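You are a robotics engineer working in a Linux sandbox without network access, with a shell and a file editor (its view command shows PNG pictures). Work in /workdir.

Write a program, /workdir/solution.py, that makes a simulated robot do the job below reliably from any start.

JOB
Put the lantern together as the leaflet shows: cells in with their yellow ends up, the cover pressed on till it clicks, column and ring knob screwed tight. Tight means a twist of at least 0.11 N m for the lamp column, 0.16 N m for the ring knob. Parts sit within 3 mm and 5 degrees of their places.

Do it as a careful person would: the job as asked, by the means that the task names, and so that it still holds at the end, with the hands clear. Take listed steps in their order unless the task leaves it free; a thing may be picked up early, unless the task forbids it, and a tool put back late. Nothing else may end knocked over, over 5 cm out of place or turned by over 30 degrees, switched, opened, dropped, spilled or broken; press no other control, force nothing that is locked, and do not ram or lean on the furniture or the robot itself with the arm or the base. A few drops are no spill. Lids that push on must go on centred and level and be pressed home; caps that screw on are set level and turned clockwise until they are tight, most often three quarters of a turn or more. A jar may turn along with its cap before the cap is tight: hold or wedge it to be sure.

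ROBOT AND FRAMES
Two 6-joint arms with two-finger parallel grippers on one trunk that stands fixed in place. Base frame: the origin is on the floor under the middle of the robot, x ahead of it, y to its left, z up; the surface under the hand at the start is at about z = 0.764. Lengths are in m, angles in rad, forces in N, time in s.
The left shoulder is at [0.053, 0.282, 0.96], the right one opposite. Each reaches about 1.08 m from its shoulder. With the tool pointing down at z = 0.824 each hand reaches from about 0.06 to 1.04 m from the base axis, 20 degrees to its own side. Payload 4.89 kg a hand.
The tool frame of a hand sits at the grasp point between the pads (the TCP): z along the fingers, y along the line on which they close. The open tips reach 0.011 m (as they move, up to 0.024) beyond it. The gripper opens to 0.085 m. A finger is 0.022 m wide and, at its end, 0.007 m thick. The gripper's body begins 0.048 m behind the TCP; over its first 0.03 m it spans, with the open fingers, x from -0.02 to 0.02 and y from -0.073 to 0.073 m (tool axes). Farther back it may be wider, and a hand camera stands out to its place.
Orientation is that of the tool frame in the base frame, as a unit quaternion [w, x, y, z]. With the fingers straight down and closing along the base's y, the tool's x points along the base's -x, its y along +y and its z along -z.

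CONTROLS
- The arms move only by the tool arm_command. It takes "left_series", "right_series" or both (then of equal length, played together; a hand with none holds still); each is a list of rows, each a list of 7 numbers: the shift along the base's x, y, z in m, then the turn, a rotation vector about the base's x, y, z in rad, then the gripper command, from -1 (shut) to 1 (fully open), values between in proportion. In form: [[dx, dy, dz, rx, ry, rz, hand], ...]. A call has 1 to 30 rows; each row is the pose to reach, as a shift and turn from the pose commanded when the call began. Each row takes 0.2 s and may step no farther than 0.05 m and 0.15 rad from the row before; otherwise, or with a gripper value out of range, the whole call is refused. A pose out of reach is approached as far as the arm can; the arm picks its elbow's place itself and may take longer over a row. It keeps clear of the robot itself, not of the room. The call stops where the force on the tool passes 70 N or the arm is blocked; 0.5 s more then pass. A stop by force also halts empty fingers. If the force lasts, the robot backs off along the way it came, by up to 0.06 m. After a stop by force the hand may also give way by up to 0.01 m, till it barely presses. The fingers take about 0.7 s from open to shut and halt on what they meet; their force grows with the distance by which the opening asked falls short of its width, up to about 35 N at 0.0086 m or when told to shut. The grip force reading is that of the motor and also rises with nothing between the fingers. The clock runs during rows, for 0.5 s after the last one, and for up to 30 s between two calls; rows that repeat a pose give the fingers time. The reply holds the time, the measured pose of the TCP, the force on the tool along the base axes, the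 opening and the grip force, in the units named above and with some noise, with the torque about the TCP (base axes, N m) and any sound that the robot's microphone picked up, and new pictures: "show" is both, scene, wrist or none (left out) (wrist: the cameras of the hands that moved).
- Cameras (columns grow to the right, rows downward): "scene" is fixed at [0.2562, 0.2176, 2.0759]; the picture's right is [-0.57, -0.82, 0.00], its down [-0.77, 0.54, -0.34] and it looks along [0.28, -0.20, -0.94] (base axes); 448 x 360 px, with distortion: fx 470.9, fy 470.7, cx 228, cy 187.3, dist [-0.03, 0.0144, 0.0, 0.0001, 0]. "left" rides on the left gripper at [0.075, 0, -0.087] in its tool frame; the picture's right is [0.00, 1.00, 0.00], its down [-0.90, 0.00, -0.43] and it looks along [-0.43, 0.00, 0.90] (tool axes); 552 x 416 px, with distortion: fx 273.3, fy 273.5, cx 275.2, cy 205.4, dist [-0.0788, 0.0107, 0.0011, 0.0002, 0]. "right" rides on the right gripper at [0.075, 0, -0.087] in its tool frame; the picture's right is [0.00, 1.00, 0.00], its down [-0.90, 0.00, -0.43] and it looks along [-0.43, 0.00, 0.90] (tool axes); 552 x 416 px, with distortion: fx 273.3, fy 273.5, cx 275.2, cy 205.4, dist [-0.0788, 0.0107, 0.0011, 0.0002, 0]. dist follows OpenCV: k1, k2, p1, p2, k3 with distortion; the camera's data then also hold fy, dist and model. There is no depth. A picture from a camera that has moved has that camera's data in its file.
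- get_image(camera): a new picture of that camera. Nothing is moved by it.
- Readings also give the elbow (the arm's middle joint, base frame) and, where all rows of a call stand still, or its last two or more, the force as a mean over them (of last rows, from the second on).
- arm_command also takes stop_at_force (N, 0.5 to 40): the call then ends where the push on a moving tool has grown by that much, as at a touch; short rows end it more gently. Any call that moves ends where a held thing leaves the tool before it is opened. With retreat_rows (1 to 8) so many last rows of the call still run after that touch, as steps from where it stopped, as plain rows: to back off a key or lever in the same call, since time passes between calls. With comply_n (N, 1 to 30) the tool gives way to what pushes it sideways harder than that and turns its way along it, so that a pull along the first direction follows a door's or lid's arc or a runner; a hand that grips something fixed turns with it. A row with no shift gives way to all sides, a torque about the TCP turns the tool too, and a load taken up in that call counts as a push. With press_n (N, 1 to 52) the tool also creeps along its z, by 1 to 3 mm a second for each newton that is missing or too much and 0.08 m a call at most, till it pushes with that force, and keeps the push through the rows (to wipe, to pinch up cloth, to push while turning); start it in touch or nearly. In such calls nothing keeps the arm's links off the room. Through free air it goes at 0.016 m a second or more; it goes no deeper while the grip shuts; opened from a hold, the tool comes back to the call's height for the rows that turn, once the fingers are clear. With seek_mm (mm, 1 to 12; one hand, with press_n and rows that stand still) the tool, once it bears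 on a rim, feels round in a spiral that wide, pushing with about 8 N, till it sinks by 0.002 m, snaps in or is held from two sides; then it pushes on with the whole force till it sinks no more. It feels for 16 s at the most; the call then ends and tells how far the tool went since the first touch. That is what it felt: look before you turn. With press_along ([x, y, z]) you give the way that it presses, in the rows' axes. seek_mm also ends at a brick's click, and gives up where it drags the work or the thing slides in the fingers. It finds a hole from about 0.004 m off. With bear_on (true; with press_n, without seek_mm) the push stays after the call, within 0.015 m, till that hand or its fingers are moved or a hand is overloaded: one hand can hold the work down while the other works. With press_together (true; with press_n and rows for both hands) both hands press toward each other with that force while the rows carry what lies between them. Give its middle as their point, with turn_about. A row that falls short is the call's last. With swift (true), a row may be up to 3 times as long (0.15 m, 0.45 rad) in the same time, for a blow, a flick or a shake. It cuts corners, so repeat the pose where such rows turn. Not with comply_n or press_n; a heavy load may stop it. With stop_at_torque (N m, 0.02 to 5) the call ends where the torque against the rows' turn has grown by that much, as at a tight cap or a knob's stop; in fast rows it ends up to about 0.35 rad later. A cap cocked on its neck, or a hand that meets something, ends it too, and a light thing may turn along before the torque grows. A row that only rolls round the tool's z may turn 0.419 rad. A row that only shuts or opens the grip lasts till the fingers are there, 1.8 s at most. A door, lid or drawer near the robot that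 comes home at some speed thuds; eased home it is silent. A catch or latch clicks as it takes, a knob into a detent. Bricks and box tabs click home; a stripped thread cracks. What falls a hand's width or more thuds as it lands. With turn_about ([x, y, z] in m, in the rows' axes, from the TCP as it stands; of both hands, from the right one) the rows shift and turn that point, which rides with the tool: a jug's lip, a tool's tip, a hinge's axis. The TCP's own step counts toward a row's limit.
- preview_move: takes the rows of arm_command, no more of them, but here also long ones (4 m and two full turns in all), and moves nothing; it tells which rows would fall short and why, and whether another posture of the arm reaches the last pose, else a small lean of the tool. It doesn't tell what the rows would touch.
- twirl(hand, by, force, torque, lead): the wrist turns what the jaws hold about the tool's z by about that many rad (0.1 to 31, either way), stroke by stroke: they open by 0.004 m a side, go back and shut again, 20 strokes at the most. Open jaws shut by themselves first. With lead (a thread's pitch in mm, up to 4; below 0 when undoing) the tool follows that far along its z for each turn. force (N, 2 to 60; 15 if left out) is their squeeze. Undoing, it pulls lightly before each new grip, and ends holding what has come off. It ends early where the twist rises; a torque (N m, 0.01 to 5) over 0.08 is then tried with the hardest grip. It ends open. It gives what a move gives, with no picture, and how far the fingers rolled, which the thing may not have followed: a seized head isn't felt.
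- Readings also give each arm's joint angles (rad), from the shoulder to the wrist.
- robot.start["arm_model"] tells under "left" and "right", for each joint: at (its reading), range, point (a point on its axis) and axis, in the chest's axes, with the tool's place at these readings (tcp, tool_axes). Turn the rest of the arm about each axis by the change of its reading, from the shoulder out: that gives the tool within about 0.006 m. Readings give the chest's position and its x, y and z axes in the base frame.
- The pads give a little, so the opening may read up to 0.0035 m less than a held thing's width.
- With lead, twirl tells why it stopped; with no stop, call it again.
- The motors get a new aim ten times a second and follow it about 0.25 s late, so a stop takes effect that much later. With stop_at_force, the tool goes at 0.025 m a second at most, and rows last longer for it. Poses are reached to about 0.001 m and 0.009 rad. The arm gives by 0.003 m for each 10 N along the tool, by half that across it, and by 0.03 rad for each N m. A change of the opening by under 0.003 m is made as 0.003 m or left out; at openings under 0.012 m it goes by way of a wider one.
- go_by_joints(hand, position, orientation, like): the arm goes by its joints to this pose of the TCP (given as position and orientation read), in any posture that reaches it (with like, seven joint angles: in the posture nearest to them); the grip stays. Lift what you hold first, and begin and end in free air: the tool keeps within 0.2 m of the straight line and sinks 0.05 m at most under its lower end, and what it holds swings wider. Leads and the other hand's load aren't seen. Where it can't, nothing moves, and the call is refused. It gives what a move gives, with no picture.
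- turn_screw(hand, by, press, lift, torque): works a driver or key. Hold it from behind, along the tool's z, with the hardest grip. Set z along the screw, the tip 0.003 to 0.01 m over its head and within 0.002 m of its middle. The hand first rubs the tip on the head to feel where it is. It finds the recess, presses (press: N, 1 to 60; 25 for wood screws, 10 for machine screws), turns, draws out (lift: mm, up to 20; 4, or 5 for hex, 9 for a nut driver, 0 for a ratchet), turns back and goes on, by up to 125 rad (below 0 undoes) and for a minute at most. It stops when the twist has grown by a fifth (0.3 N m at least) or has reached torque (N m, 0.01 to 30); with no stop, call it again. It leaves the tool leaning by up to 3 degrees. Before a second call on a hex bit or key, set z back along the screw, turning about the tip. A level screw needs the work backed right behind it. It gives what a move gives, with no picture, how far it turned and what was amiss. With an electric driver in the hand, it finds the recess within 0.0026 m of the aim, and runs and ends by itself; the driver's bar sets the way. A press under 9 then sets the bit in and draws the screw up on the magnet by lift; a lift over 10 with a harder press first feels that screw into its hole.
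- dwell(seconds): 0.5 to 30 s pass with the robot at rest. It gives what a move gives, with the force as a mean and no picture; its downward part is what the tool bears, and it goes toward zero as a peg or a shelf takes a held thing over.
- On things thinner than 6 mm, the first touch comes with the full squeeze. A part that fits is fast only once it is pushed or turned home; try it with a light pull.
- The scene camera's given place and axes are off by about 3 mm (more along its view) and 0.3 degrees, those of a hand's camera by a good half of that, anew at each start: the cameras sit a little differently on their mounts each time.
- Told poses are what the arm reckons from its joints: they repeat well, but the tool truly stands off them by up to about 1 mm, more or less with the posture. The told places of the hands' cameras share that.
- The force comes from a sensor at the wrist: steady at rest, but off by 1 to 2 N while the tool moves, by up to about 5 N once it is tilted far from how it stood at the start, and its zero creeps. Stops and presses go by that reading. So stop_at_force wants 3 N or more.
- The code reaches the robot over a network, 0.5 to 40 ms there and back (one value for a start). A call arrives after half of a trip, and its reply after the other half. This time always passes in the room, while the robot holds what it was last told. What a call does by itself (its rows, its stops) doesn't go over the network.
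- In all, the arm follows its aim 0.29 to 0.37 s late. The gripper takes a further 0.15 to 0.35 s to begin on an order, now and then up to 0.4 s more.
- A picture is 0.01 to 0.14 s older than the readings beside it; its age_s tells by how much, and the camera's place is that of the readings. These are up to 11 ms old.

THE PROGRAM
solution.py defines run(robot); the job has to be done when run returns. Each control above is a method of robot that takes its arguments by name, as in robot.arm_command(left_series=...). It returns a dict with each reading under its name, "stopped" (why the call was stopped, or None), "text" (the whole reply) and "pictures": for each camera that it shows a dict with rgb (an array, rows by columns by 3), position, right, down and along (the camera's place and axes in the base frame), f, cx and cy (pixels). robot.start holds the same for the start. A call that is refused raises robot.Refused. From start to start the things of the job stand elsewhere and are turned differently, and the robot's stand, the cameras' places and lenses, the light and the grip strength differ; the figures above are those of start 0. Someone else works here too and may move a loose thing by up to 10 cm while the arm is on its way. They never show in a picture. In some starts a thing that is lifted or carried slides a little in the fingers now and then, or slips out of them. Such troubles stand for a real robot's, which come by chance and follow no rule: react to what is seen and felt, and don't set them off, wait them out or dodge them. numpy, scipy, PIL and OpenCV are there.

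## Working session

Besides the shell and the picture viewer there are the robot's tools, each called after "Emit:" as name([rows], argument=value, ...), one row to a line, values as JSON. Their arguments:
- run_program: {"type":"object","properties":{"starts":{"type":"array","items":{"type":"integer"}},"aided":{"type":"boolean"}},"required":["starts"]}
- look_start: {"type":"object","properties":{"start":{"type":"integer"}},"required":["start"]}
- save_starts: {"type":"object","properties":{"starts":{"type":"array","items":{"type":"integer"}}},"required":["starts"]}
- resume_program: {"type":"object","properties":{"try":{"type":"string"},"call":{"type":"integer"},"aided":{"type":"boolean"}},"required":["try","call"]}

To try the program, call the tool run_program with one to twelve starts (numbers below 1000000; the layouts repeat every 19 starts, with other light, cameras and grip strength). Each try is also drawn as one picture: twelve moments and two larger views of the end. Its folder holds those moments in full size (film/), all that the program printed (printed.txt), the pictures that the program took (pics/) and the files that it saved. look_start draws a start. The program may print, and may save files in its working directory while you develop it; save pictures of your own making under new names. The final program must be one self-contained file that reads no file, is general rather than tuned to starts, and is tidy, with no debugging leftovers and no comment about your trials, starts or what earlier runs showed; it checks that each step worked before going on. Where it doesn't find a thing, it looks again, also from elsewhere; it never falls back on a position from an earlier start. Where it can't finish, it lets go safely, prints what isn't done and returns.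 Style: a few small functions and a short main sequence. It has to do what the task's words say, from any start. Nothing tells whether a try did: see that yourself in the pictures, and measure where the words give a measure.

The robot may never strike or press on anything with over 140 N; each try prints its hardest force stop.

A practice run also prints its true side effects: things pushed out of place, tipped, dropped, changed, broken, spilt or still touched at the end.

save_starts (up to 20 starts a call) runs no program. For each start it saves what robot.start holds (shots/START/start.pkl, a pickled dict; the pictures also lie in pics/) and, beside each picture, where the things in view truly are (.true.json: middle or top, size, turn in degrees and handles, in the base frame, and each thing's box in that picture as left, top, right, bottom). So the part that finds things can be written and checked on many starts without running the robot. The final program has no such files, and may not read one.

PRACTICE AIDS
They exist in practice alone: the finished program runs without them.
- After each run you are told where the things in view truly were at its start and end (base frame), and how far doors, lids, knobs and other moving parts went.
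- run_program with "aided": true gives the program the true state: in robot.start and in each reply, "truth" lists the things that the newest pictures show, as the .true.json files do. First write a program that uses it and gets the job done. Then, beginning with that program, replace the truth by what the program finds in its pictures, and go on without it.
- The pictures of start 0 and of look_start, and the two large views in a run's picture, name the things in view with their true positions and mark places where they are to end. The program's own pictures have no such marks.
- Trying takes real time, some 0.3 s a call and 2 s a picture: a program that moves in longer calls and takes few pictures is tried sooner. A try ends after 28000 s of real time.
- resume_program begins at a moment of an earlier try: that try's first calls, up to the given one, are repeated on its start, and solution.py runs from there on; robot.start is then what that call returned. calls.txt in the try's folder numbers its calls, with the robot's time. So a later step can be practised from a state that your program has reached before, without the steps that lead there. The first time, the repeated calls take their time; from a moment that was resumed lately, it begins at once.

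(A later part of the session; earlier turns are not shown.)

View /workdir/tmp/a.png

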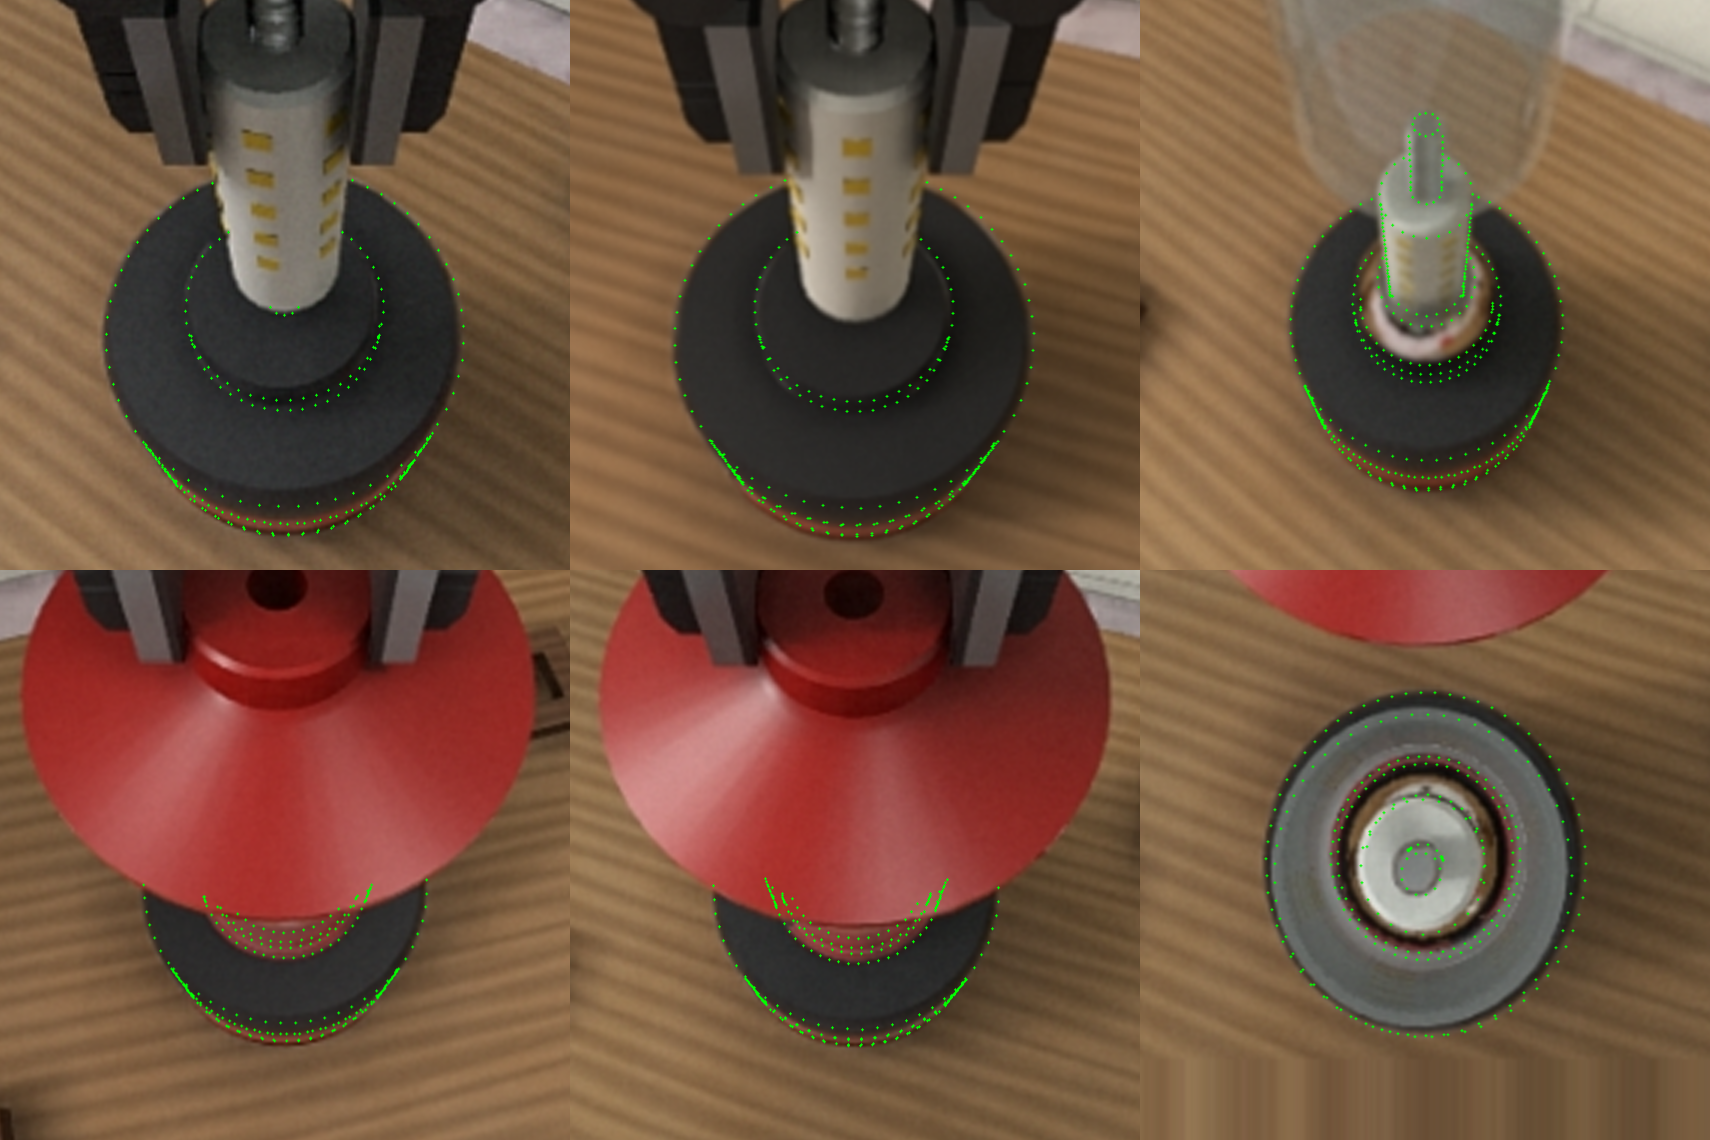

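```bash
cd /workdir; ls; wc -l src/*; cat src/1_shapes.py src/2_vision.py
```

```text
__pycache__
dev
mk.sh
pics
runs
shots
solution.py
src
start0
tmp
  161 src/1_shapes.py
  201 src/2_vision.py
  234 src/3_search.py
  191 src/4_arms.py
  151 src/5_bench.py
  138 src/6_plans.py
  277 src/7_skills.py
 1353 total
"""Assembles the camping lantern: cells, cover, column, cone, globe, hood, ring knob."""
import itertools
from dataclasses import dataclass
from functools import cached_property

import cv2
import numpy as np
from scipy.ndimage import maximum_filter
from scipy.spatial import cKDTree
from scipy.spatial.transform import Rotation

# ---------------------------------------------------------------- geometry

UP = np.array([0.0, 0.0, 1.0])
DOWN = np.diag([-1.0, 1.0, -1.0])
TABLE_Z = 0.764
BOARD_Z = TABLE_Z + 0.008
BOARD_HALF = np.array([0.165, 0.3])
HOLDERS = [((-0.083, 0.196), (0.021, 0.072)), ((0.07, -0.14), (0.025, 0.025))]  # on the board: middle, half size


def unit(v):
    return v / (np.linalg.norm(v, axis=-1, keepdims=True) + 1e-12)


def turn(rotvec):
    return cv2.Rodrigues(np.array(rotvec, float))[0]


def heading(angle):
    return np.array([np.cos(angle), np.sin(angle), 0.0])


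def swing(a, b):
    """The smallest rotation that takes direction a to direction b."""
    return turn(unit(np.cross(a, b)) * np.arccos(np.clip(a @ b, -1, 1)))


@dataclass
class Pose:
    p: np.ndarray
    R: np.ndarray

    def __matmul__(self, other):
        return Pose(self.p + self.R @ other.p, self.R @ other.R)

    def inverse(self):
        return Pose(-self.R.T @ self.p, self.R.T)

    def world(self, points):
        return np.asarray(points) @ self.R.T + self.p

    def local(self, points):
        return (np.asarray(points) - self.p) @ self.R

    def shifted(self, shift):
        return Pose(self.p + shift, self.R)

    @property
    def axis(self):
        return self.R[:, 2]


def upright(xy, z, yaw=0.0):
    return Pose(np.array([xy[0], xy[1], z]), turn(UP * yaw))


# ---------------------------------------------------------------- the parts

def circle(count):
    angles = np.linspace(0, 2 * np.pi, count, endpoint=False)
    return np.c_[np.cos(angles), np.sin(angles), np.zeros(count)]


class Shape:
    """A body of revolution, given in mm. Profile and rims are (radius, height), colours (radius, height, name).

    It is gripped where it is `width` wide, with the fingertips down to `lowest` and the tool at one of
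    the `leans`. A part that may lie on its side is then gripped at the height `lying_grip`.
    """

    def __init__(self, name, profile, rims, colours, width=0.0, lowest=0.0, leans=(), lying_grip=0.0,
                 bore=0.0, holes=(), ring=None, clear=False):
        self.name, self.leans, self.clear, self.rolls = name, leans, clear, lying_grip > 0
        self.profile, self.rims, self.holes = (np.array(table) / 1000 for table in (profile, rims, holes))
        self.width, self.lowest, self.lying_grip, self.bore = np.array([width, lowest, lying_grip, bore]) / 1000
        self.colours = [((circle(8) * r + UP * h) / 1000, colour) for r, h, colour in colours]
        self.radius, self.length = self.profile.max(axis=0)
        self.drums = [tuple(corner) for corner in self.profile[1:]]
        edges = [*zip(self.profile, self.profile[1:]), (self.profile[-1], (self.bore, self.length))]
        self.ring = None if ring is None else np.array(ring) / 1000
        if ring:
            self.length = self.ring.sum()
            self.drums.append((self.radius, self.length))
            edges.append(((self.radius, self.ring[0]), (0.005, self.length)))
        levels = np.vstack([np.linspace(a, b, int(np.hypot(*np.subtract(b, a)) / 0.006) + 2) for a, b in edges])
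        self.skin = np.vstack([circle(int(r / 0.001) + 3) * r + UP * h for r, h in levels])


SOCKETS = 24 * circle(3)[:, :2]
BASE = Shape("base", [(47.8, 0), (47.8, 39.5), (43.3, 39.6), (43.3, 47), (42, 48)],
             [(47.5, 7.5), (47.9, 15.9), (47.8, 39.7), (43.2, 47.1)], [(39, 45, "red")],
             holes=[(*s, 47.9, 9.8) for s in SOCKETS])
CELL = Shape("cell", [(9.1, 0), (9.1, 64)], [(9.2, 1.7), (9.2, 52.6), (8.6, 64.2), (5, 64.2)],
             [(4, 12, "blue"), (4, 28, "blue"), (4, 57, "yellow")],
             width=18, lowest=46, leans=(0, 0.25, -0.25, 0.45), lying_grip=36)
COVER = Shape("cover", [(47.7, 0), (47.7, 34), (45, 37), (24.8, 37.1), (24.8, 48), (4, 49), (4, 61)],
              [(47.7, 0.7), (47.5, 34.2), (24.8, 38.3), (24.8, 48), (4, 50.4), (4, 60.6)], [(38, 25, "dark")],
              width=49, lowest=39, leans=(0, 0.25, -0.25, 0.45))
COLUMN = Shape("column", [(12, 0), (12, 78.5), (10, 80), (3.9, 80.1), (3.9, 112), (3, 114)],
               [(12, 1), (12, 78.7), (3.9, 80.7), (3, 114.2)], [(6, h, "pale") for h in (35, 50, 70)],
               width=24, lowest=58, leans=(0,), lying_grip=50)
CONE = Shape("cone", [(22.3, 0), (22.3, 8.3), (15.4, 18)],
             [(22.2, 0.2), (15.4, 18.2), (12.2, 18.3), (12.4, 1.4)], [(14, 18, "grey")],
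             width=44.5, lowest=2, leans=(0.7, -0.7), bore=12.4)
GLOBE = Shape("globe", [(27.8, 0), (27.8, 95)], [(27.8, 0.2), (27.9, 95.2)],
              [(22, h, "pale") for h in (25, 50, 75)],
              width=56, lowest=67, leans=(0, 0.25, 0.45, 0.65), lying_grip=60, bore=25.5, clear=True)
HOOD = Shape("hood", [(45, 0), (45.8, 2.5), (15.7, 15), (15.7, 25.9)],
             [(46, 2.5), (16, 15), (15.6, 24.5), (4.4, 25.9)], [(36, 5, "red")],
             width=32, lowest=17.5, leans=(0, 0.25, -0.25, 0.45))
KNOB = Shape("knob", [(13.3, 0), (13.3, 19)], [(13, 0.1), (13.3, 18.3), (4.9, 0.1)],
             [(7, 6, "dark"), (7, 14, "dark")],
             width=27.5, lowest=4, leans=(0,), lying_grip=7.7, ring=(28.5, 12.2, 2.9))


@dataclass(eq=False)
class Part:
    shape: Shape
    pose: Pose
    score: float = 0.0

    @property
    def middle(self):
        return self.pose.p + self.pose.axis * self.shape.length / 2

    @property
    def skin(self):
        return self.pose.world(self.shape.skin)

    @property
    def lying(self):
        return abs(self.pose.axis[2]) < 0.7


def tip_depth(gap):
    """How far the fingertips reach beyond the TCP at this opening."""
    return np.sqrt(0.0571 ** 2 - (gap / 2 - 0.0054) ** 2) - 0.0324


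def gripper_boxes(gap):
    """Low and high corners of the gripper's boxes in the tool frame: pads, fingers, links, palm."""
    g, t = gap / 2, tip_depth(gap)
    sides = [((-0.011, g, t - 0.038), (0.011, g + 0.007, t)),
             ((-0.011, g + 0.006, t - 0.045), (0.011, g + 0.015, t - 0.007)),
             ((-0.019, g + 0.002, -0.06), (0.019, g + 0.03, t - 0.038))]
    boxes = [box for lo, hi in sides for box in ((lo, hi), ((lo[0], -hi[1], lo[2]), (hi[0], -lo[1], hi[2])))]
    wide = max(g + 0.031, 0.06)
    return np.array(boxes + [((-0.02, -wide, -0.095), (0.02, wide, -0.048))])


# ---------------------------------------------------------------- pictures

ORIENTATIONS = 8


class View:
    """A hand camera's picture, with the places of the camera and of the gripper in it."""

    def __init__(self, picture, tool, gap):
        self.tool, self.boxes, self.lens = tool, gripper_boxes(gap), picture
        axes = np.array([picture["right"], picture["down"], picture["along"]], float).T
        self.told = self.camera = Pose(np.array(picture["position"], float), axes)
        self.rgb = np.asarray(picture["rgb"], np.float32)
        opponent = np.array([[2.2, -2.2, 0], [0, -1.3, 1.3], [1 / 3, 1 / 3, 1 / 3]], np.float32)
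        self.image = cv2.GaussianBlur(self.rgb @ opponent.T, (0, 0), 0.7)

    @cached_property
    def colours(self):
        return colour_maps(self.rgb)

    @cached_property
    def edges(self):
        return edge_maps(self.image)

    def project(self, points, camera=None):
        q = (camera or self.camera).local(points)
        x, y = np.clip(q[:, :2] / np.maximum(q[:, 2:], 1e-3), -1.6, 1.6).T
        k1, k2, p1, p2, k3 = self.lens["dist"]
        r = x * x + y * y
        gain = 1 + r * (k1 + r * (k2 + r * k3))
        u = x * gain + 2 * p1 * x * y + p2 * (r + 2 * x * x)
        v = y * gain + p1 * (r + 2 * y * y) + 2 * p2 * x * y
        return np.c_[u * self.lens["f"] + self.lens["cx"], v * self.lens["fy"] + self.lens["cy"]]

    def sees(self, points, parts=()):
        """Which points lie in the picture and behind neither the gripper nor the parts."""
        pixels = self.project(points)
        seen = ((pixels > 5) & (pixels < np.array(self.image.shape[1::-1]) - 6)).all(axis=1)
        eye = self.tool.local(self.camera.p)
        rays = self.tool.local(points) - eye + 1e-9
        low, high = (self.boxes - eye).transpose(1, 2, 0)[..., None] / rays.T[:, None]
        enter, leave = np.minimum(low, high).max(axis=0), np.maximum(low, high).min(axis=0)
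        seen &= ~((enter < leave) & (enter < 1)).any(axis=0)
        for part in parts:
            seen[seen] = ~hidden_by(part, points[seen], self.camera.p)
        return seen


def colour_maps(rgb):
    """Masks of the scene's colours. Wood and tablecloth share one tint; grey things fall short of it."""
    log = np.log(cv2.GaussianBlur(rgb, (0, 0), 1.0) + 8)
    red, blue, light = log[..., 0] - log[..., 1], log[..., 2] - log[..., 1], log.mean(axis=2)
    wood = (blue < -0.2) & (blue > -0.6) & (red > 0.12) & (red < 0.45)
    tint = cv2.GaussianBlur(red + 0.53 * blue, (0, 0), 1.1)
    tint -= np.median(tint[wood] if wood.mean() > 0.03 else tint)
    plain = (red > -0.25) & (blue > -0.5)
    dark = light < np.percentile(light[:len(light) * 6 // 10], 75) - 0.55
    return {"red": red > 0.8, "blue": (red < -0.25) & (blue > 0), "yellow": (blue < -0.42) & (tint < -0.07),
            "dark": plain & dark & (red < 0.17), "grey": plain & (tint < -0.03), "pale": plain & ~dark & (tint < -0.03),
            "wood": wood, "foreign": tint < -0.05}


def edge_maps(image):
    """For each direction, how clearly an edge runs across it at each pixel (0 to 1)."""
    image = cv2.GaussianBlur(image, (0, 0), 0.7)
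    level = cv2.GaussianBlur(image[..., 2], (0, 0), 2.5) + 30
    gx, gy = (cv2.Sobel(image, cv2.CV_32F, *d) / 8 for d in ((1, 0), (0, 1)))
    xx, xy, yy = ((a * b).sum(axis=2) / level ** 2 for a, b in ((gx, gx), (gx, gy), (gy, gy)))
    angles = np.arange(ORIENTATIONS) * np.pi / ORIENTATIONS
    across = np.sqrt(np.abs([xx * c * c + 2 * xy * c * s + yy * s * s
                             for c, s in zip(np.cos(angles).tolist(), np.sin(angles).tolist())]))
    excess = np.maximum(across - 1.5 * np.roll(across, ORIENTATIONS // 2, axis=0), 0)
    return (excess ** 2 / (excess ** 2 + 0.02 ** 2)).astype(np.float16)


def hidden_by(part, points, eye):
    """Which points a part hides from the eye."""
    shape = part.shape
    start, size = part.pose.local(points), np.hypot(shape.radius, shape.length / 2)
    rays, to_middle = unit(part.pose.local(eye) - start), UP * shape.length / 2 - start
    nearest = (to_middle * rays).sum(axis=1)
    hidden = ((to_middle ** 2).sum(axis=1) - nearest ** 2 < size ** 2) & (not shape.clear)
    if hidden.any():
        first, last = (np.maximum(nearest[hidden, None] + end, 0.001) for end in (-size, size))
        steps = first + (last - first) * np.linspace(0, 1, 28) ** 1.5
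        q = start[hidden, None] + steps[..., None] * rays[hidden, None]
        r, h = np.hypot(q[..., 0], q[..., 1]), q[..., 2]
        wall = np.interp(h, shape.profile[:, 1], shape.profile[:, 0])
        depth = np.minimum(np.minimum(h, shape.profile[-1, 1] - h), np.minimum(wall - r, r - shape.bore))
        hidden[hidden] = (depth > 5e-4).any(axis=1)
    return hidden


def outline(shape, eye):
    """Points and tangents of the rims and silhouettes seen from the eye, in the part's frame."""
    points, tangents = [], []

    def ring_of(radius):
        out = circle(int(np.clip(radius * 2000, 12, 64)))
        return out, out[:, [1, 0, 2]] * [-1, 1, 0]

    for x, y, h, r in [(0, 0, h, r) for r, h in shape.rims] + list(shape.holes):
        out, along = ring_of(r)
        points.append(out * r + [x, y, h])
        tangents.append(along)
    for (r0, h0), (r1, h1) in zip(shape.profile, shape.profile[1:]):
        if h1 - h0 < 0.005:
            continue
        cosine = (r0 + (r1 - r0) / (h1 - h0) * (eye[2] - h0)) / (np.hypot(*eye[:2]) + 1e-9)
        for side in (-1, 1) if abs(cosine) < 1 else ():
            out = heading(np.arctan2(eye[1], eye[0]) + side * np.arccos(cosine))
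            line = np.linspace(out * r0 + UP * h0, out * r1 + UP * h1, int((h1 - h0) / 0.003) + 2)[1:-1]
            points.append(line)
            tangents.append(np.tile(unit(out * (r1 - r0) + UP * (h1 - h0)), (len(line), 1)))
    if shape.ring is not None:
        h, r, tube = shape.ring
        out, around = circle(28)[:, None, [0, 2, 1]], circle(14)
        normals = out * around[:, :1] + around[:, 1:2] * [0, 1, 0]
        surface = out * r + UP * h + tube * normals
        grazed = np.abs((normals * unit(surface - eye)).sum(axis=2)) < 0.22
        grazed &= ((normals * out).sum(axis=2) > -0.3) | (abs(unit(eye - UP * h)[1]) > 0.3)
        points.append(surface[grazed])
        tangents.append(unit(np.cross(normals, surface - eye))[grazed])
    return np.vstack(points), np.vstack(tangents)


def contour(view, part, others):
    """The visible outline: its points in the part's frame, their pixels and their normals."""
    points, tangents = outline(part.shape, part.pose.local(view.camera.p))
    world = part.pose.world(points)
    keep = view.sees(world, [part, *others])
    pixels = view.project(world[keep])
    along = unit(view.project(part.pose.world(points + tangents * 1e-4)[keep]) - pixels)
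    return points[keep], pixels, along[:, ::-1] * [1, -1]


def nearest_edges(view, shape, pixels, normals, reach):
    """For each pixel the offset along its normal to the likeliest edge, and that edge's strength."""
    offsets = np.arange(-reach - 1, reach + 1.01, 0.5)
    grid = (pixels[:, None] + offsets[:, None] * normals[:, None]).astype(np.float32)
    aside = (normals[:, None, ::-1] * [1, -1]).astype(np.float32)
    lines = sum(cv2.remap(view.image, grid + k * aside, None, cv2.INTER_CUBIC) for k in (-1, 0, 1)) / 3
    slope = np.linalg.norm(lines[:, 2:] - lines[:, :-2], axis=2) / (lines[..., 2].mean(axis=1, keepdims=True) + 30)
    before, here, after = slope[:, :-2], slope[:, 1:-1], slope[:, 2:]
    merit = (here > before) * (here >= after) * here / (here + 0.1) * np.exp(-(offsets[2:-2] / reach) ** 2)
    best = np.arange(len(pixels)), merit.argmax(axis=1)
    bend = np.minimum(before[best] + after[best] - 2 * here[best], -1e-6)
    offset = offsets[2:-2][best[1]] + np.clip(0.25 * (before[best] - after[best]) / bend, -0.25, 0.25)
    return offset, (merit[best] > 0) * here[best] ** 2 / (here[best] ** 2 + (0.025 if shape.clear else 0.05) ** 2)


def adjust(model, sigma, views, others=(), reaches=(3, 2.5, 2, 1.5, 1.5)):
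    """Fits parameters x to the pictures' edges; model(x) gives parts and a correction of the camera."""
    sigma, x = np.array(sigma, float), np.zeros(len(sigma))
    for reach in reaches:
        parts, fix = model(x)
        matches = []
        for view, (k, part) in itertools.product(views, enumerate(parts)):
            if fix is not None:
                view.camera = view.told @ fix
            points, pixels, normals = contour(view, part, [*others, *parts[:k], *parts[k + 1:]])
            if len(points):
                offset, strength = nearest_edges(view, part.shape, pixels, normals, reach)
                matches.append((view, k, points, pixels + offset[:, None] * normals, normals, strength))
        if not matches:
            break

        def misfit(x):
            parts, fix = model(x)
            return np.concatenate([((view.project(parts[k].pose.world(points), fix and view.told @ fix) - edge)
                                    * normals).sum(axis=1) for view, k, points, edge, normals, _ in matches])

        error, strength = misfit(x), np.concatenate([m[-1] for m in matches])
        jacobian = np.array([(misfit(x + 0.01 * d) - error) / 0.01 for d in np.diag(sigma)]).T
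        step = np.zeros(len(x))
        for _ in range(5):
            weight = strength / (1 + ((error + jacobian @ step) / (0.3 * reach)) ** 2) ** 2
            step = -np.linalg.solve(jacobian.T * weight @ jacobian + np.eye(len(x)),
                                    jacobian.T @ (weight * error) + x / sigma)
        x = x + step * sigma
    return x


def moved(part, x, axes=np.eye(3), pivot=None):
    """The part shifted by x[:3] and tipped by x[3:6] in these axes, and spun about its own by x[6]."""
    pivot = part.middle if pivot is None else pivot
    tip = turn(axes @ x[3:6])
    return Part(part.shape, Pose(pivot + tip @ (part.pose.p - pivot) + axes @ x[:3], tip @ part.pose.R @ turn(UP * x[6])))


def support(parts, views, others=()):
    """The share of the parts' visible outlines that lies on an edge."""
    good, count = 0.0, 0
    for view, part in itertools.product(views, parts):
        points, pixels, normals = contour(view, part, [other for other in (*parts, *others) if other is not part])
        if len(points):
            offset, strength = nearest_edges(view, part.shape, pixels, normals, 1.5)
            good, count = good + (strength * np.exp(-(offset / 0.8) ** 2)).sum(), count + len(points)
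    return good / (count + 10)
```

```bash
cd /workdir; cat src/3_search.py src/4_arms.py
```

```text
# ---------------------------------------------------------------- finding things

GRID = 0.004
FOUND = 0.2
LEAFLET_HALF = 0.21
LEVEL = np.eye(3)[:2]


def table_grid(z, centre=(0.72, 0.0), half=(0.36, 0.6)):
    x, y = np.meshgrid(*[np.arange(c - h, c + h, GRID) for c, h in zip(centre, half)], indexing="ij")
    return np.dstack([x, y, np.full_like(x, z)])


def colour_share(views, colours, points, others=()):
    """For each point, the share of the views that show one of these colours there."""
    flat = points.reshape(-1, 3)
    hits, seen = np.zeros(len(flat)), np.zeros(len(flat))
    for view in views:
        visible = view.sees(flat, others)
        u, v = np.round(view.project(flat[visible])).astype(int).T
        hits[visible] += np.any([view.colours[c][v, u] for c in colours], axis=0)
        seen += visible
    return (hits / np.maximum(seen, 1)).reshape(points.shape[:-1])


def solid(mask, size=3):
    return cv2.morphologyEx(mask.astype(np.uint8), cv2.MORPH_OPEN, np.ones((size, size)))


def find_board(views):
    """The pose of the board's top, x across it and away from the robot."""
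    grid = table_grid(BOARD_Z)
    count, labels, stats, _ = cv2.connectedComponentsWithStats(solid(colour_share(views, ["wood"], grid) > 0.5))
    if count < 2:
        return None
    points = grid[labels == 1 + stats[1:, cv2.CC_STAT_AREA].argmax()]
    centre, size, angle = cv2.minAreaRect(points[:, :2].astype(np.float32))
    if np.abs(np.sort(size) - 2 * BOARD_HALF).max() > 0.04:
        return None
    return upright(centre, BOARD_Z, np.radians((angle + 45) % 90 - 45))


def find_leaflet(views, board):
    """The pose of the leaflet that leans behind the board: at the middle of its foot, z up the sheet."""
    sheet = board @ Pose(np.array([BOARD_HALF[0] + 0.02, 0, TABLE_Z - BOARD_Z]), turn([0, 0.5, 0]))
    across = np.arange(-0.4, 0.4, GRID)
    paper = colour_share(views, ["grey"], sheet.world([[(0, y, z) for y in across] for z in (0.008, 0.02, 0.035)]))
    fit = np.convolve(paper.mean(axis=0) - 0.4, np.ones(int(2 * LEAFLET_HALF / GRID)), "same")
    return sheet.shifted(sheet.R[:, 1] * across[fit.argmax()])


class Table:
    """What stays where it is: the board with its holders, the leaflet, the things beside the board."""

    def __init__(self):
        self.board, self.leaflet, self.clutter = None, None, np.zeros((0, 3))

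    def find(self, views):
        board = self.board = find_board(views)
        if not board:
            return False
        self.leaflet = find_leaflet(views, board)
        sheet = [(0, y, z) for y in np.linspace(-1, 1, 38) * (LEAFLET_HALF + 0.01) for z in np.arange(0, 0.31, 0.012)]
        holders = [table_grid(0.016, middle, half).reshape(-1, 3) for middle, half in HOLDERS]
        grid = table_grid(BOARD_Z + 0.016, board.p[:2] + [0.03, 0], BOARD_HALF + [0.13, 0.28])
        far = (self.beyond_edge(grid)[..., 1] > 0.09) | (board.local(grid)[..., 0] > BOARD_HALF[0] + 0.07)
        beside = solid(colour_share(views, ["foreign"], grid) > 0.6) * far
        beside = grid[::2, ::2][beside[::2, ::2] > 0]
        self.clutter = np.vstack([self.leaflet.world(sheet), *map(board.world, holders), beside, beside + UP * 0.035])
        return True

    def beyond_edge(self, points):
        """How far points lie outside the board's edges, along its x and y."""
        return np.abs(self.board.local(points)[..., :2]) - BOARD_HALF if self.board else -BOARD_HALF

    def floor(self, points, margin=0.0):
        return np.where(self.beyond_edge(points).max(axis=-1) < margin, BOARD_Z, TABLE_Z)

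    def floors(self, spot):
        """The heights at which a thing may stand here: two near the board's edge."""
        return {float(self.floor(spot, margin)) for margin in (-0.01, 0.01)}

    def settled(self, part, tilt=0.03, drop=0.002):
        """The part laid exactly on the nearest floor, or None if it is farther from that than tilt and drop."""
        axis, height = part.pose.axis, part.shape.radius if part.lying else part.shape.length / 2
        z = min((floor + height for floor in self.floors(part.middle)), key=lambda z: abs(z - part.middle[2]))
        level = unit(axis * [1, 1, 0]) if part.lying else UP
        if axis @ level < np.cos(tilt) or abs(z - part.middle[2]) > drop:
            return None
        foot = np.r_[part.middle[:2], z] - level * part.shape.length / 2
        return Part(part.shape, Pose(foot, swing(axis, level) @ part.pose.R), part.score)

    def behind_leaflet(self, points):
        q = self.leaflet.local(points)
        return (q[..., 0] > 0.005) & (np.abs(q[..., 1]) < LEAFLET_HALF - 0.005)


def distance_to(parts, points):
    """The distance of points from the nearest of the parts, each taken as a stack of cylinders."""
    best = np.full(np.shape(points)[:-1], 1.0)
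    for part in parts:
        q = part.pose.local(points)
        r, h = np.hypot(q[..., 0], q[..., 1]), q[..., 2]
        for radius, height in part.shape.drums:
            side, end = r - radius, np.maximum(-h, h - height)
            outside = np.hypot(np.maximum(side, 0), np.maximum(end, 0))
            best = np.minimum(best, outside + np.minimum(np.maximum(side, end), 0))
    return best


def lying_at(shape, spot, z, yaw):
    """The pose of a part on its side, with its top toward yaw and its own y upward."""
    R = turn(UP * (yaw + np.pi / 2)) @ turn([np.pi / 2, 0, 0])
    return Pose(upright(spot, z + shape.radius).p - R[:, 2] * shape.length / 2, R)


def attitudes(shape, spot, table):
    """The ways a part may rest with its middle over this spot."""
    board, beyond = table.board, table.beyond_edge(spot)
    spins = {BASE: np.arange(10) * 2 * np.pi / 30, KNOB: np.arange(6) * np.pi / 6}.get(shape, [0.0])
    poses = [upright(spot, z, spin) for z in table.floors(spot) for spin in spins]
    if abs(beyond.max()) < shape.radius + 0.01 and shape.radius > 0.02:
        k = beyond.argmax()
        outward = board.R[:, k] * np.sign(board.local(spot)[k])
        for tilt in (0.0, 0.14, 0.27):
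            R = turn(np.cross(UP, outward) * tilt)
            poses.append(Pose(upright(spot, BOARD_Z - 0.006 * tilt).p - R[:, 2] * [1, 1, 0] * shape.length / 2, R))
    if shape.rolls:
        yaws = np.arange(18 if shape.clear else 36) * np.pi / 18
        poses += [lying_at(shape, spot, z, yaw) for z in table.floors(spot) for yaw in yaws]
    return [Part(shape, pose) for pose in poses]


def slide_onto_edges(parts, views, span, others=(), axes=LEVEL):
    """The shift along the axes, up to span, that lays the parts' outlines on most edges, and their share."""
    step = 0.0055 * min(np.linalg.norm(view.camera.p - parts[-1].middle) for view in views)
    steps = np.linspace(-span, span, 2 * round(span / step) + 1)
    shifts = np.dstack(np.meshgrid(*[steps] * len(axes))).reshape(-1, len(axes))
    total, count = np.zeros(len(shifts)), 10
    for view, part in itertools.product(views, parts):
        _, pixels, normals = contour(view, part, [other for other in (*parts, *others) if other is not part])
        origin, *ends = view.project(part.middle + np.vstack([np.zeros(3), axes * 0.001]))
        places = pixels + (shifts @ (np.array(ends) - origin) * 1000)[:, None]
        u, v = np.clip(np.round(places), 0, np.array(view.image.shape[1::-1]) - 1).astype(int).transpose(2, 0, 1)
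        bins = np.round(np.arctan2(normals[:, 1], normals[:, 0]) / np.pi * ORIENTATIONS).astype(int) % ORIENTATIONS
        total, count = total + view.edges[bins, v, u].sum(axis=1, dtype=np.float32), count + len(pixels)
    return shifts[total.argmax()] @ axes, total.max() / count


def colour_match(part, views, others):
    """From 0 to 1: the part shows its colours, above all at its top, and they end at its outline."""
    shares = [colour_share(views, [colour], part.pose.world(ring), others).mean() for ring, colour in part.shape.colours]
    spilt = []
    for view in views:
        pixels = view.project(part.skin)
        middle, rays = pixels.mean(axis=0), circle(24)[:, :2]
        corners = pixels[(pixels @ rays.T).argmax(axis=0)]
        around = np.vstack([corners, (corners + np.roll(corners, 1, axis=0)) / 2])
        around = around + 6 * unit(around - middle)
        u, v = np.clip(np.round(around), 0, np.array(view.image.shape[1::-1]) - 1).astype(int).T
        spilt.append(np.any([view.colours[colour][v, u] for _, colour in part.shape.colours], axis=0).mean())
    return min(0.1 + 1.6 * np.mean(shares), 0.1 + 3 * shares[-1], 1.0) * (1 - np.mean(spilt))


def nudged(part, views, others, span, axes=LEVEL):
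    """The part slid onto the edges near it."""
    shift, share = slide_onto_edges([part], views, span, others, axes)
    return Part(part.shape, part.pose.shifted(shift), share)


def refine(part, views, others, height=0.0005, tipping=0.005):
    """The part's pose fitted to the pictures, and scored by its edges."""
    sigma = [0.004, 0.004, height, tipping, tipping, 0.1, 0.3]
    part = moved(part, adjust(lambda x: ([moved(part, x)], None), sigma, views, others, (4, 3, 2.5, 2, 1.5, 1.5)))
    part.score = support([part], views, others)
    return part


def rested(part, views, table, others):
    """The fit near a guess, scored by edges and colours: flat on the floor unless it is clearly propped up."""
    fit = refine(part, views, others, height=0.002, tipping=0.1)
    flat = table.settled(fit, tilt=0.2, drop=0.006)
    flat = flat and refine(flat, views, others)
    if flat and flat.score > 0.85 * fit.score:
        fit = flat
    fit.score *= colour_match(fit, views, others)
    return fit


def best_views(views, spot, others=(), count=3):
    around = spot + np.array([[0, 0, 0], [0.03, 0, 0.03], [-0.03, 0, 0], [0, 0.03, 0], [0, -0.03, 0]])
    seen = [(-view.sees(around).sum() * view.sees(around[:1], others).sum(), np.linalg.norm(view.camera.p - spot), k)
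            for k, view in enumerate(views)]
    return [views[k] for hits, _, k in sorted(seen)[:count] if hits <= -3]


def likely_spots(shape, views, table, others, count):
    """Spots on and around the board where the pictures agree on the shape's colours."""
    levels = [(BOARD_Z + max(ring[0, 2] for ring, _ in shape.colours[:2]), 0.6 * shape.radius)]
    levels += [(BOARD_Z - 0.004 + shape.radius, shape.length / 4)] * shape.rolls
    spots = []
    for z, blur in levels:
        grid = table_grid(z, table.board.p[:2] - [0.02, 0], BOARD_HALF + [0.13, 0.16])
        shares = [colour_share(views, [colour], grid, others) for colour in {colour for _, colour in shape.colours}]
        share = sum(shares) * (distance_to(others, grid) > 0.003) * ~table.behind_leaflet(grid + [0.02, 0, 0])
        near, far = (cv2.GaussianBlur(share, (0, 0), k * blur / GRID) for k in (1, 3))
        merit = (near - 0.7 * far) * np.all([maximum_filter(share, 21) > 0 for share in shares], axis=0)
        peaks = (merit == maximum_filter(merit, 7)) & (merit > 0.04)
        spots += zip(merit[peaks], grid[peaks])
    chosen = []
    for _, spot in sorted(spots, key=lambda s: -s[0]):
        if all(np.linalg.norm((spot - other)[:2]) > 0.012 for other in chosen):
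            chosen.append(spot)
    return chosen[:count]


def search(shape, views, table, others, wanted=1):
    """The best fits of this shape in the pictures, apart from the parts that are known."""
    guesses = []
    for spot in likely_spots(shape, views, table, others, 6 + 2 * wanted if shape.rolls else 20):
        near = best_views(views, spot, others)
        here = [nudged(part, near[:2], (), 0.015) for part in attitudes(shape, spot, table) if near]
        here = [(part.score * colour_match(part, near[:2], ()), part, near) for part in here
                if not table.behind_leaflet(part.skin).any()]
        guesses += sorted(here, key=lambda guess: -guess[0])[:3]
    guesses.sort(key=lambda guess: -guess[0])
    fits = [rested(part, near, table, others) for _, part, near in guesses[:3 + 4 * wanted]]
    found = []
    for part in sorted(fits, key=lambda part: -part.score):
        if part.score > FOUND and distance_to([*others, *found], part.middle) > shape.radius / 2:
            found.append(part)
    return found[:wanted]


# ---------------------------------------------------------------- the arms

OPEN = 0.085
APPROACH, RELEASE = 0.02, 0.01  # how much wider than a part the fingers open
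MAX_ROLL = 2.95
HOUSING = np.array([((-0.034, -0.034, -0.17), (0.034, 0.034, -0.092)),
                    ((-0.052, -0.03, -0.12), (-0.03, 0.03, -0.082)),
                    ((0.03, -0.03, -0.115), (0.1, 0.03, -0.082))])
LINK_RADIUS = 0.045
# The room that is needed and the room that is liked: fingers, rest of the hand, wrist and forearm, held part.
NEEDED_ROOM = np.repeat([0.0005, 0.004, 0.005, 0.003], [4, 6, 4, 1])
LIKED_ROOM = np.repeat([0.008, 0.02, 0.03, 0.025], [4, 6, 4, 1])


class Trouble(Exception):
    """A step did not go as planned."""


def tool_frame(bearing, lean=0.0):
    """Fingers down with the camera toward the bearing; a positive lean lowers the camera."""
    return turn(UP * bearing) @ turn([0, lean, 0]) @ np.diag([1.0, -1.0, -1.0])


def hand_points(gap, count):
    """A lattice of points in each box of the hand, in the tool frame."""
    boxes = np.vstack([gripper_boxes(gap), HOUSING])
    shares = np.array(list(itertools.product(np.linspace(0, 1, count), repeat=3)))
    return boxes[:, :1] + shares * (boxes[:, 1:] - boxes[:, :1])


def between(a, b, step=0.04):
    """Poses on the straight way from a to b, a left out."""
    spin = Rotation.from_matrix(b.R @ a.R.T).as_rotvec()
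    count = int(max(np.linalg.norm(b.p - a.p) / step, np.linalg.norm(spin) / 0.12)) + 1
    return [Pose(a.p + (b.p - a.p) * t, turn(spin * t) @ a.R) for t in np.arange(1, count + 1) / count]


class Arm:
    """One arm: its readings, its geometry and its plain moves."""

    def __init__(self, robot, side):
        self.robot, self.side, self.sign = robot, side, {"left": 1, "right": -1}[side]
        self.shoulder = np.array(robot.start["chest position"]) + robot.start["arm_model"][side]["point"][0]
        self.rest = Pose(np.array([0.4, 0.46 * self.sign, 1.08]), DOWN)
        self.grip, self.held, self.heard, self.unloaded = OPEN, None, "", 0.0
        self.camera_fix, self.calibrated = Pose(np.zeros(3), np.eye(3)), False
        self.read(robot.start)

    def read(self, reply):
        w, *xyz = reply[self.side + "_orientation"]
        self.tool = Pose(np.array(reply[self.side + "_position"]), Rotation.from_quat([*xyz, w]).as_matrix())
        self.gap, self.push, self.twist = (reply[self.side + "_finger_gap"], reply[self.side + "_ft_force"][2],
                                           reply[self.side + "_ft_torque"][2])
        self.stopped, self.text = reply["stopped"], reply["text"]
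        self.heard += "".join(line for line in self.text.splitlines() if line.startswith("heard"))

    def look(self):
        view = View(self.robot.get_image(camera=self.side)["pictures"][self.side], self.tool, self.gap)
        view.arm, view.camera = self, view.told @ self.camera_fix
        return view

    def wrist(self, position, axis):
        """The wrist's centre, the bearing of the arm's plane and the axis on which the hand swivels."""
        centre = position - 0.242 * axis
        x, y, _ = centre - self.shoulder
        bearing = np.arctan2(y, x) + self.sign * np.arcsin(0.1333 / max(np.hypot(x, y), 0.14))
        return centre, bearing, unit(np.cross(axis, heading(bearing + np.pi / 2)))

    def roll(self, tool):
        """The angle of the last joint, about the tool's z."""
        swivel = self.wrist(tool.p, tool.axis)[2]
        return np.arctan2(swivel @ tool.R[:, 1], -swivel @ tool.R[:, 0])

    def links(self, tool):
        """The line through hand, wrist and forearm, and how much farther the arm could stretch."""
        centre, bearing, swivel = self.wrist(tool.p, tool.axis)
        knuckle, out = centre - 0.0997 * swivel, heading(bearing)
        r, h = (knuckle - self.shoulder) @ out, knuckle[2] - self.shoulder[2]
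        span = np.hypot(r, h)
        rise = np.arctan2(h, r) + np.arccos(min((0.425 ** 2 + span ** 2 - 0.392 ** 2) / (0.85 * span), 1))
        elbow = self.shoulder + 0.425 * (out * np.cos(rise) + UP * np.sin(rise))
        line = [tool.p - 0.16 * tool.axis, centre, knuckle, self.shoulder + out * r + UP * h, elbow]
        return np.array(line), min(0.812 - span, r - 0.14)

    def skin(self, tool):
        """Points on the arm, for the other one to keep clear of."""
        line = self.links(tool)[0]
        core = np.vstack([np.linspace(a, b, 6) for a, b in zip(line, line[1:])])
        ball = unit(np.array(list(itertools.product((-1.0, 0.0, 1.0), repeat=3)))) * (LINK_RADIUS + 0.01)
        return np.vstack([(core[:, None] + ball).reshape(-1, 3), tool.world(hand_points(self.gap, 3).reshape(-1, 3))])

    def risk(self, tool, gap, cloud, table, held=None):
        """How tight a pose is among these points: 0 with room all round, infinite if it can't be taken."""
        line, slack = self.links(tool)
        if slack < 0 or abs(self.roll(tool)) > MAX_ROLL:
            return np.inf
        corners, near = hand_points(gap, 2), tool.local(cloud)
        near = near[(np.abs(near + UP * 0.07) < 0.135).all(axis=1)]
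        apart = np.maximum(np.maximum(corners[:, :1] - near, near - corners[:, -1:]), 0)
        room = np.sqrt((apart ** 2).sum(axis=2).min(axis=1, initial=1.0))
        corners = tool.world(corners)
        room = list(np.minimum(room, (corners[..., 2] - table.floor(corners, 0.003)).min(axis=1)))
        for a, b in zip(line, line[1:]):
            near = cloud[cloud[:, 2] > min(a[2], b[2]) - 0.08] - a
            near -= np.clip(near @ (b - a) / ((b - a) @ (b - a)), 0, 1)[:, None] * (b - a)
            room.append(min(np.sqrt((near ** 2).sum(axis=1).min(initial=1.0)), b[2] - BOARD_Z) - LINK_RADIUS)
        room.append(1.0)
        if held:
            part = Part(held.shape, tool @ held.pose)
            near = cloud[(np.abs(cloud - part.middle) < 0.1).all(axis=1)]
            room[-1] = min(distance_to([part], near).min(initial=1.0), part.skin[:, 2].min() - BOARD_Z)
        if (room < NEEDED_ROOM).any():
            return np.inf
        return (np.maximum(1 - room / LIKED_ROOM, 0) ** 2).sum() + max(1 - slack / 0.03, 0) ** 2

    def sweep(self, a, b):
        """Poses from a to b that roll the hand the way its last joint allows."""
        rolls, bearings = zip(*[(self.roll(end), self.wrist(end.p, end.axis)[1]) for end in (a, b)])
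        tip = Rotation.from_matrix(swing(a.axis, b.axis)).as_rotvec()
        count = int(max(np.linalg.norm(b.p - a.p) / 0.039,
                        (np.linalg.norm(tip) + np.ptp(rolls) + np.ptp(bearings)) / 0.115)) + 1
        poses = []
        for t in np.arange(1, count + 1) / count:
            position, z = a.p + (b.p - a.p) * t, turn(tip * t) @ a.axis
            x = turn(z * np.interp(t, (0, 1), rolls)) @ -self.wrist(position, z)[2]
            poses.append(Pose(position, np.c_[x, np.cross(z, x), z]))
        return [pose for start, end in zip([a, *poses], poses) for pose in between(start, end)]

    def raised(self, tool, z):
        """The pose lifted to this height at least, and drawn in if the arm is too short for it."""
        if z < tool.p[2] + 0.005:
            return tool
        tool = tool.shifted(UP * (z - tool.p[2]))
        short = np.clip(0.005 - self.links(tool)[1], 0, 0.1)
        return tool.shifted(unit((self.shoulder - tool.p) * [1, 1, 0]) * 1.2 * short)

    def command(self, rows, **options):
        rows = [[*map(float, row), 2 * self.grip / OPEN - 1] for row in rows]
        try:
            self.read(self.robot.arm_command(**{self.side + "_series": rows}, **options))
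        except self.robot.Refused as refusal:
            raise Trouble(f"a move was refused: {refusal}") from refusal
        if self.held and abs(self.gap - self.held.shape.width) > 0.005:
            raise Trouble(f"the {self.held.shape.name} is not held as it should be")

    def play(self, poses, **options):
        """Runs through the poses; False if the arm was stopped on the way."""
        while poses:
            rows = [np.r_[pose.p - self.tool.p, Rotation.from_matrix(pose.R @ self.tool.R.T).as_rotvec()]
                    for pose in poses[:30]]
            rows = list(itertools.takewhile(lambda row: np.linalg.norm(row[3:]) < 1.9, rows))
            self.command(rows, **options)
            if self.stopped:
                return False
            poses = poses[len(rows):]
        return True

    def follow(self, poses):
        """Runs through the poses in free air, and mends what is left over at the end."""
        goal = poses[-1]
        if self.play(poses) and np.linalg.norm(self.tool.p - goal.p) > 0.002:
            self.play(between(self.tool, goal))
        if self.stopped or np.linalg.norm(self.tool.p - goal.p) > 0.005:
            raise Trouble(f"the {self.side} hand fell short of its aim")

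    def slide(self, goal):
        self.follow(between(self.tool, goal))

    def touch(self, goal, force=5):
        """Goes slowly toward the goal; True if it met something."""
        return not self.play(between(self.tool, goal, 0.01), stop_at_force=force)

    def press(self, force, rows, **options):
        """Pushes down; the push lasts until ease is called."""
        self.unloaded = self.push
        self.command(np.zeros((rows, 6)), press_n=force, press_along=[0, 0, -1], **options)

    def ease(self):
        for _ in range(4):
            if self.push - self.unloaded > 2:
                self.command([[0, 0, 0.0004 * (self.push - self.unloaded), 0, 0, 0]] * 2)

    def set_grip(self, gap):
        self.grip = min(gap, OPEN)
        self.command(np.zeros((1, 6)))

    def let_go(self):
        width, self.held = self.held.shape.width, None
        self.set_grip(width + RELEASE)
```

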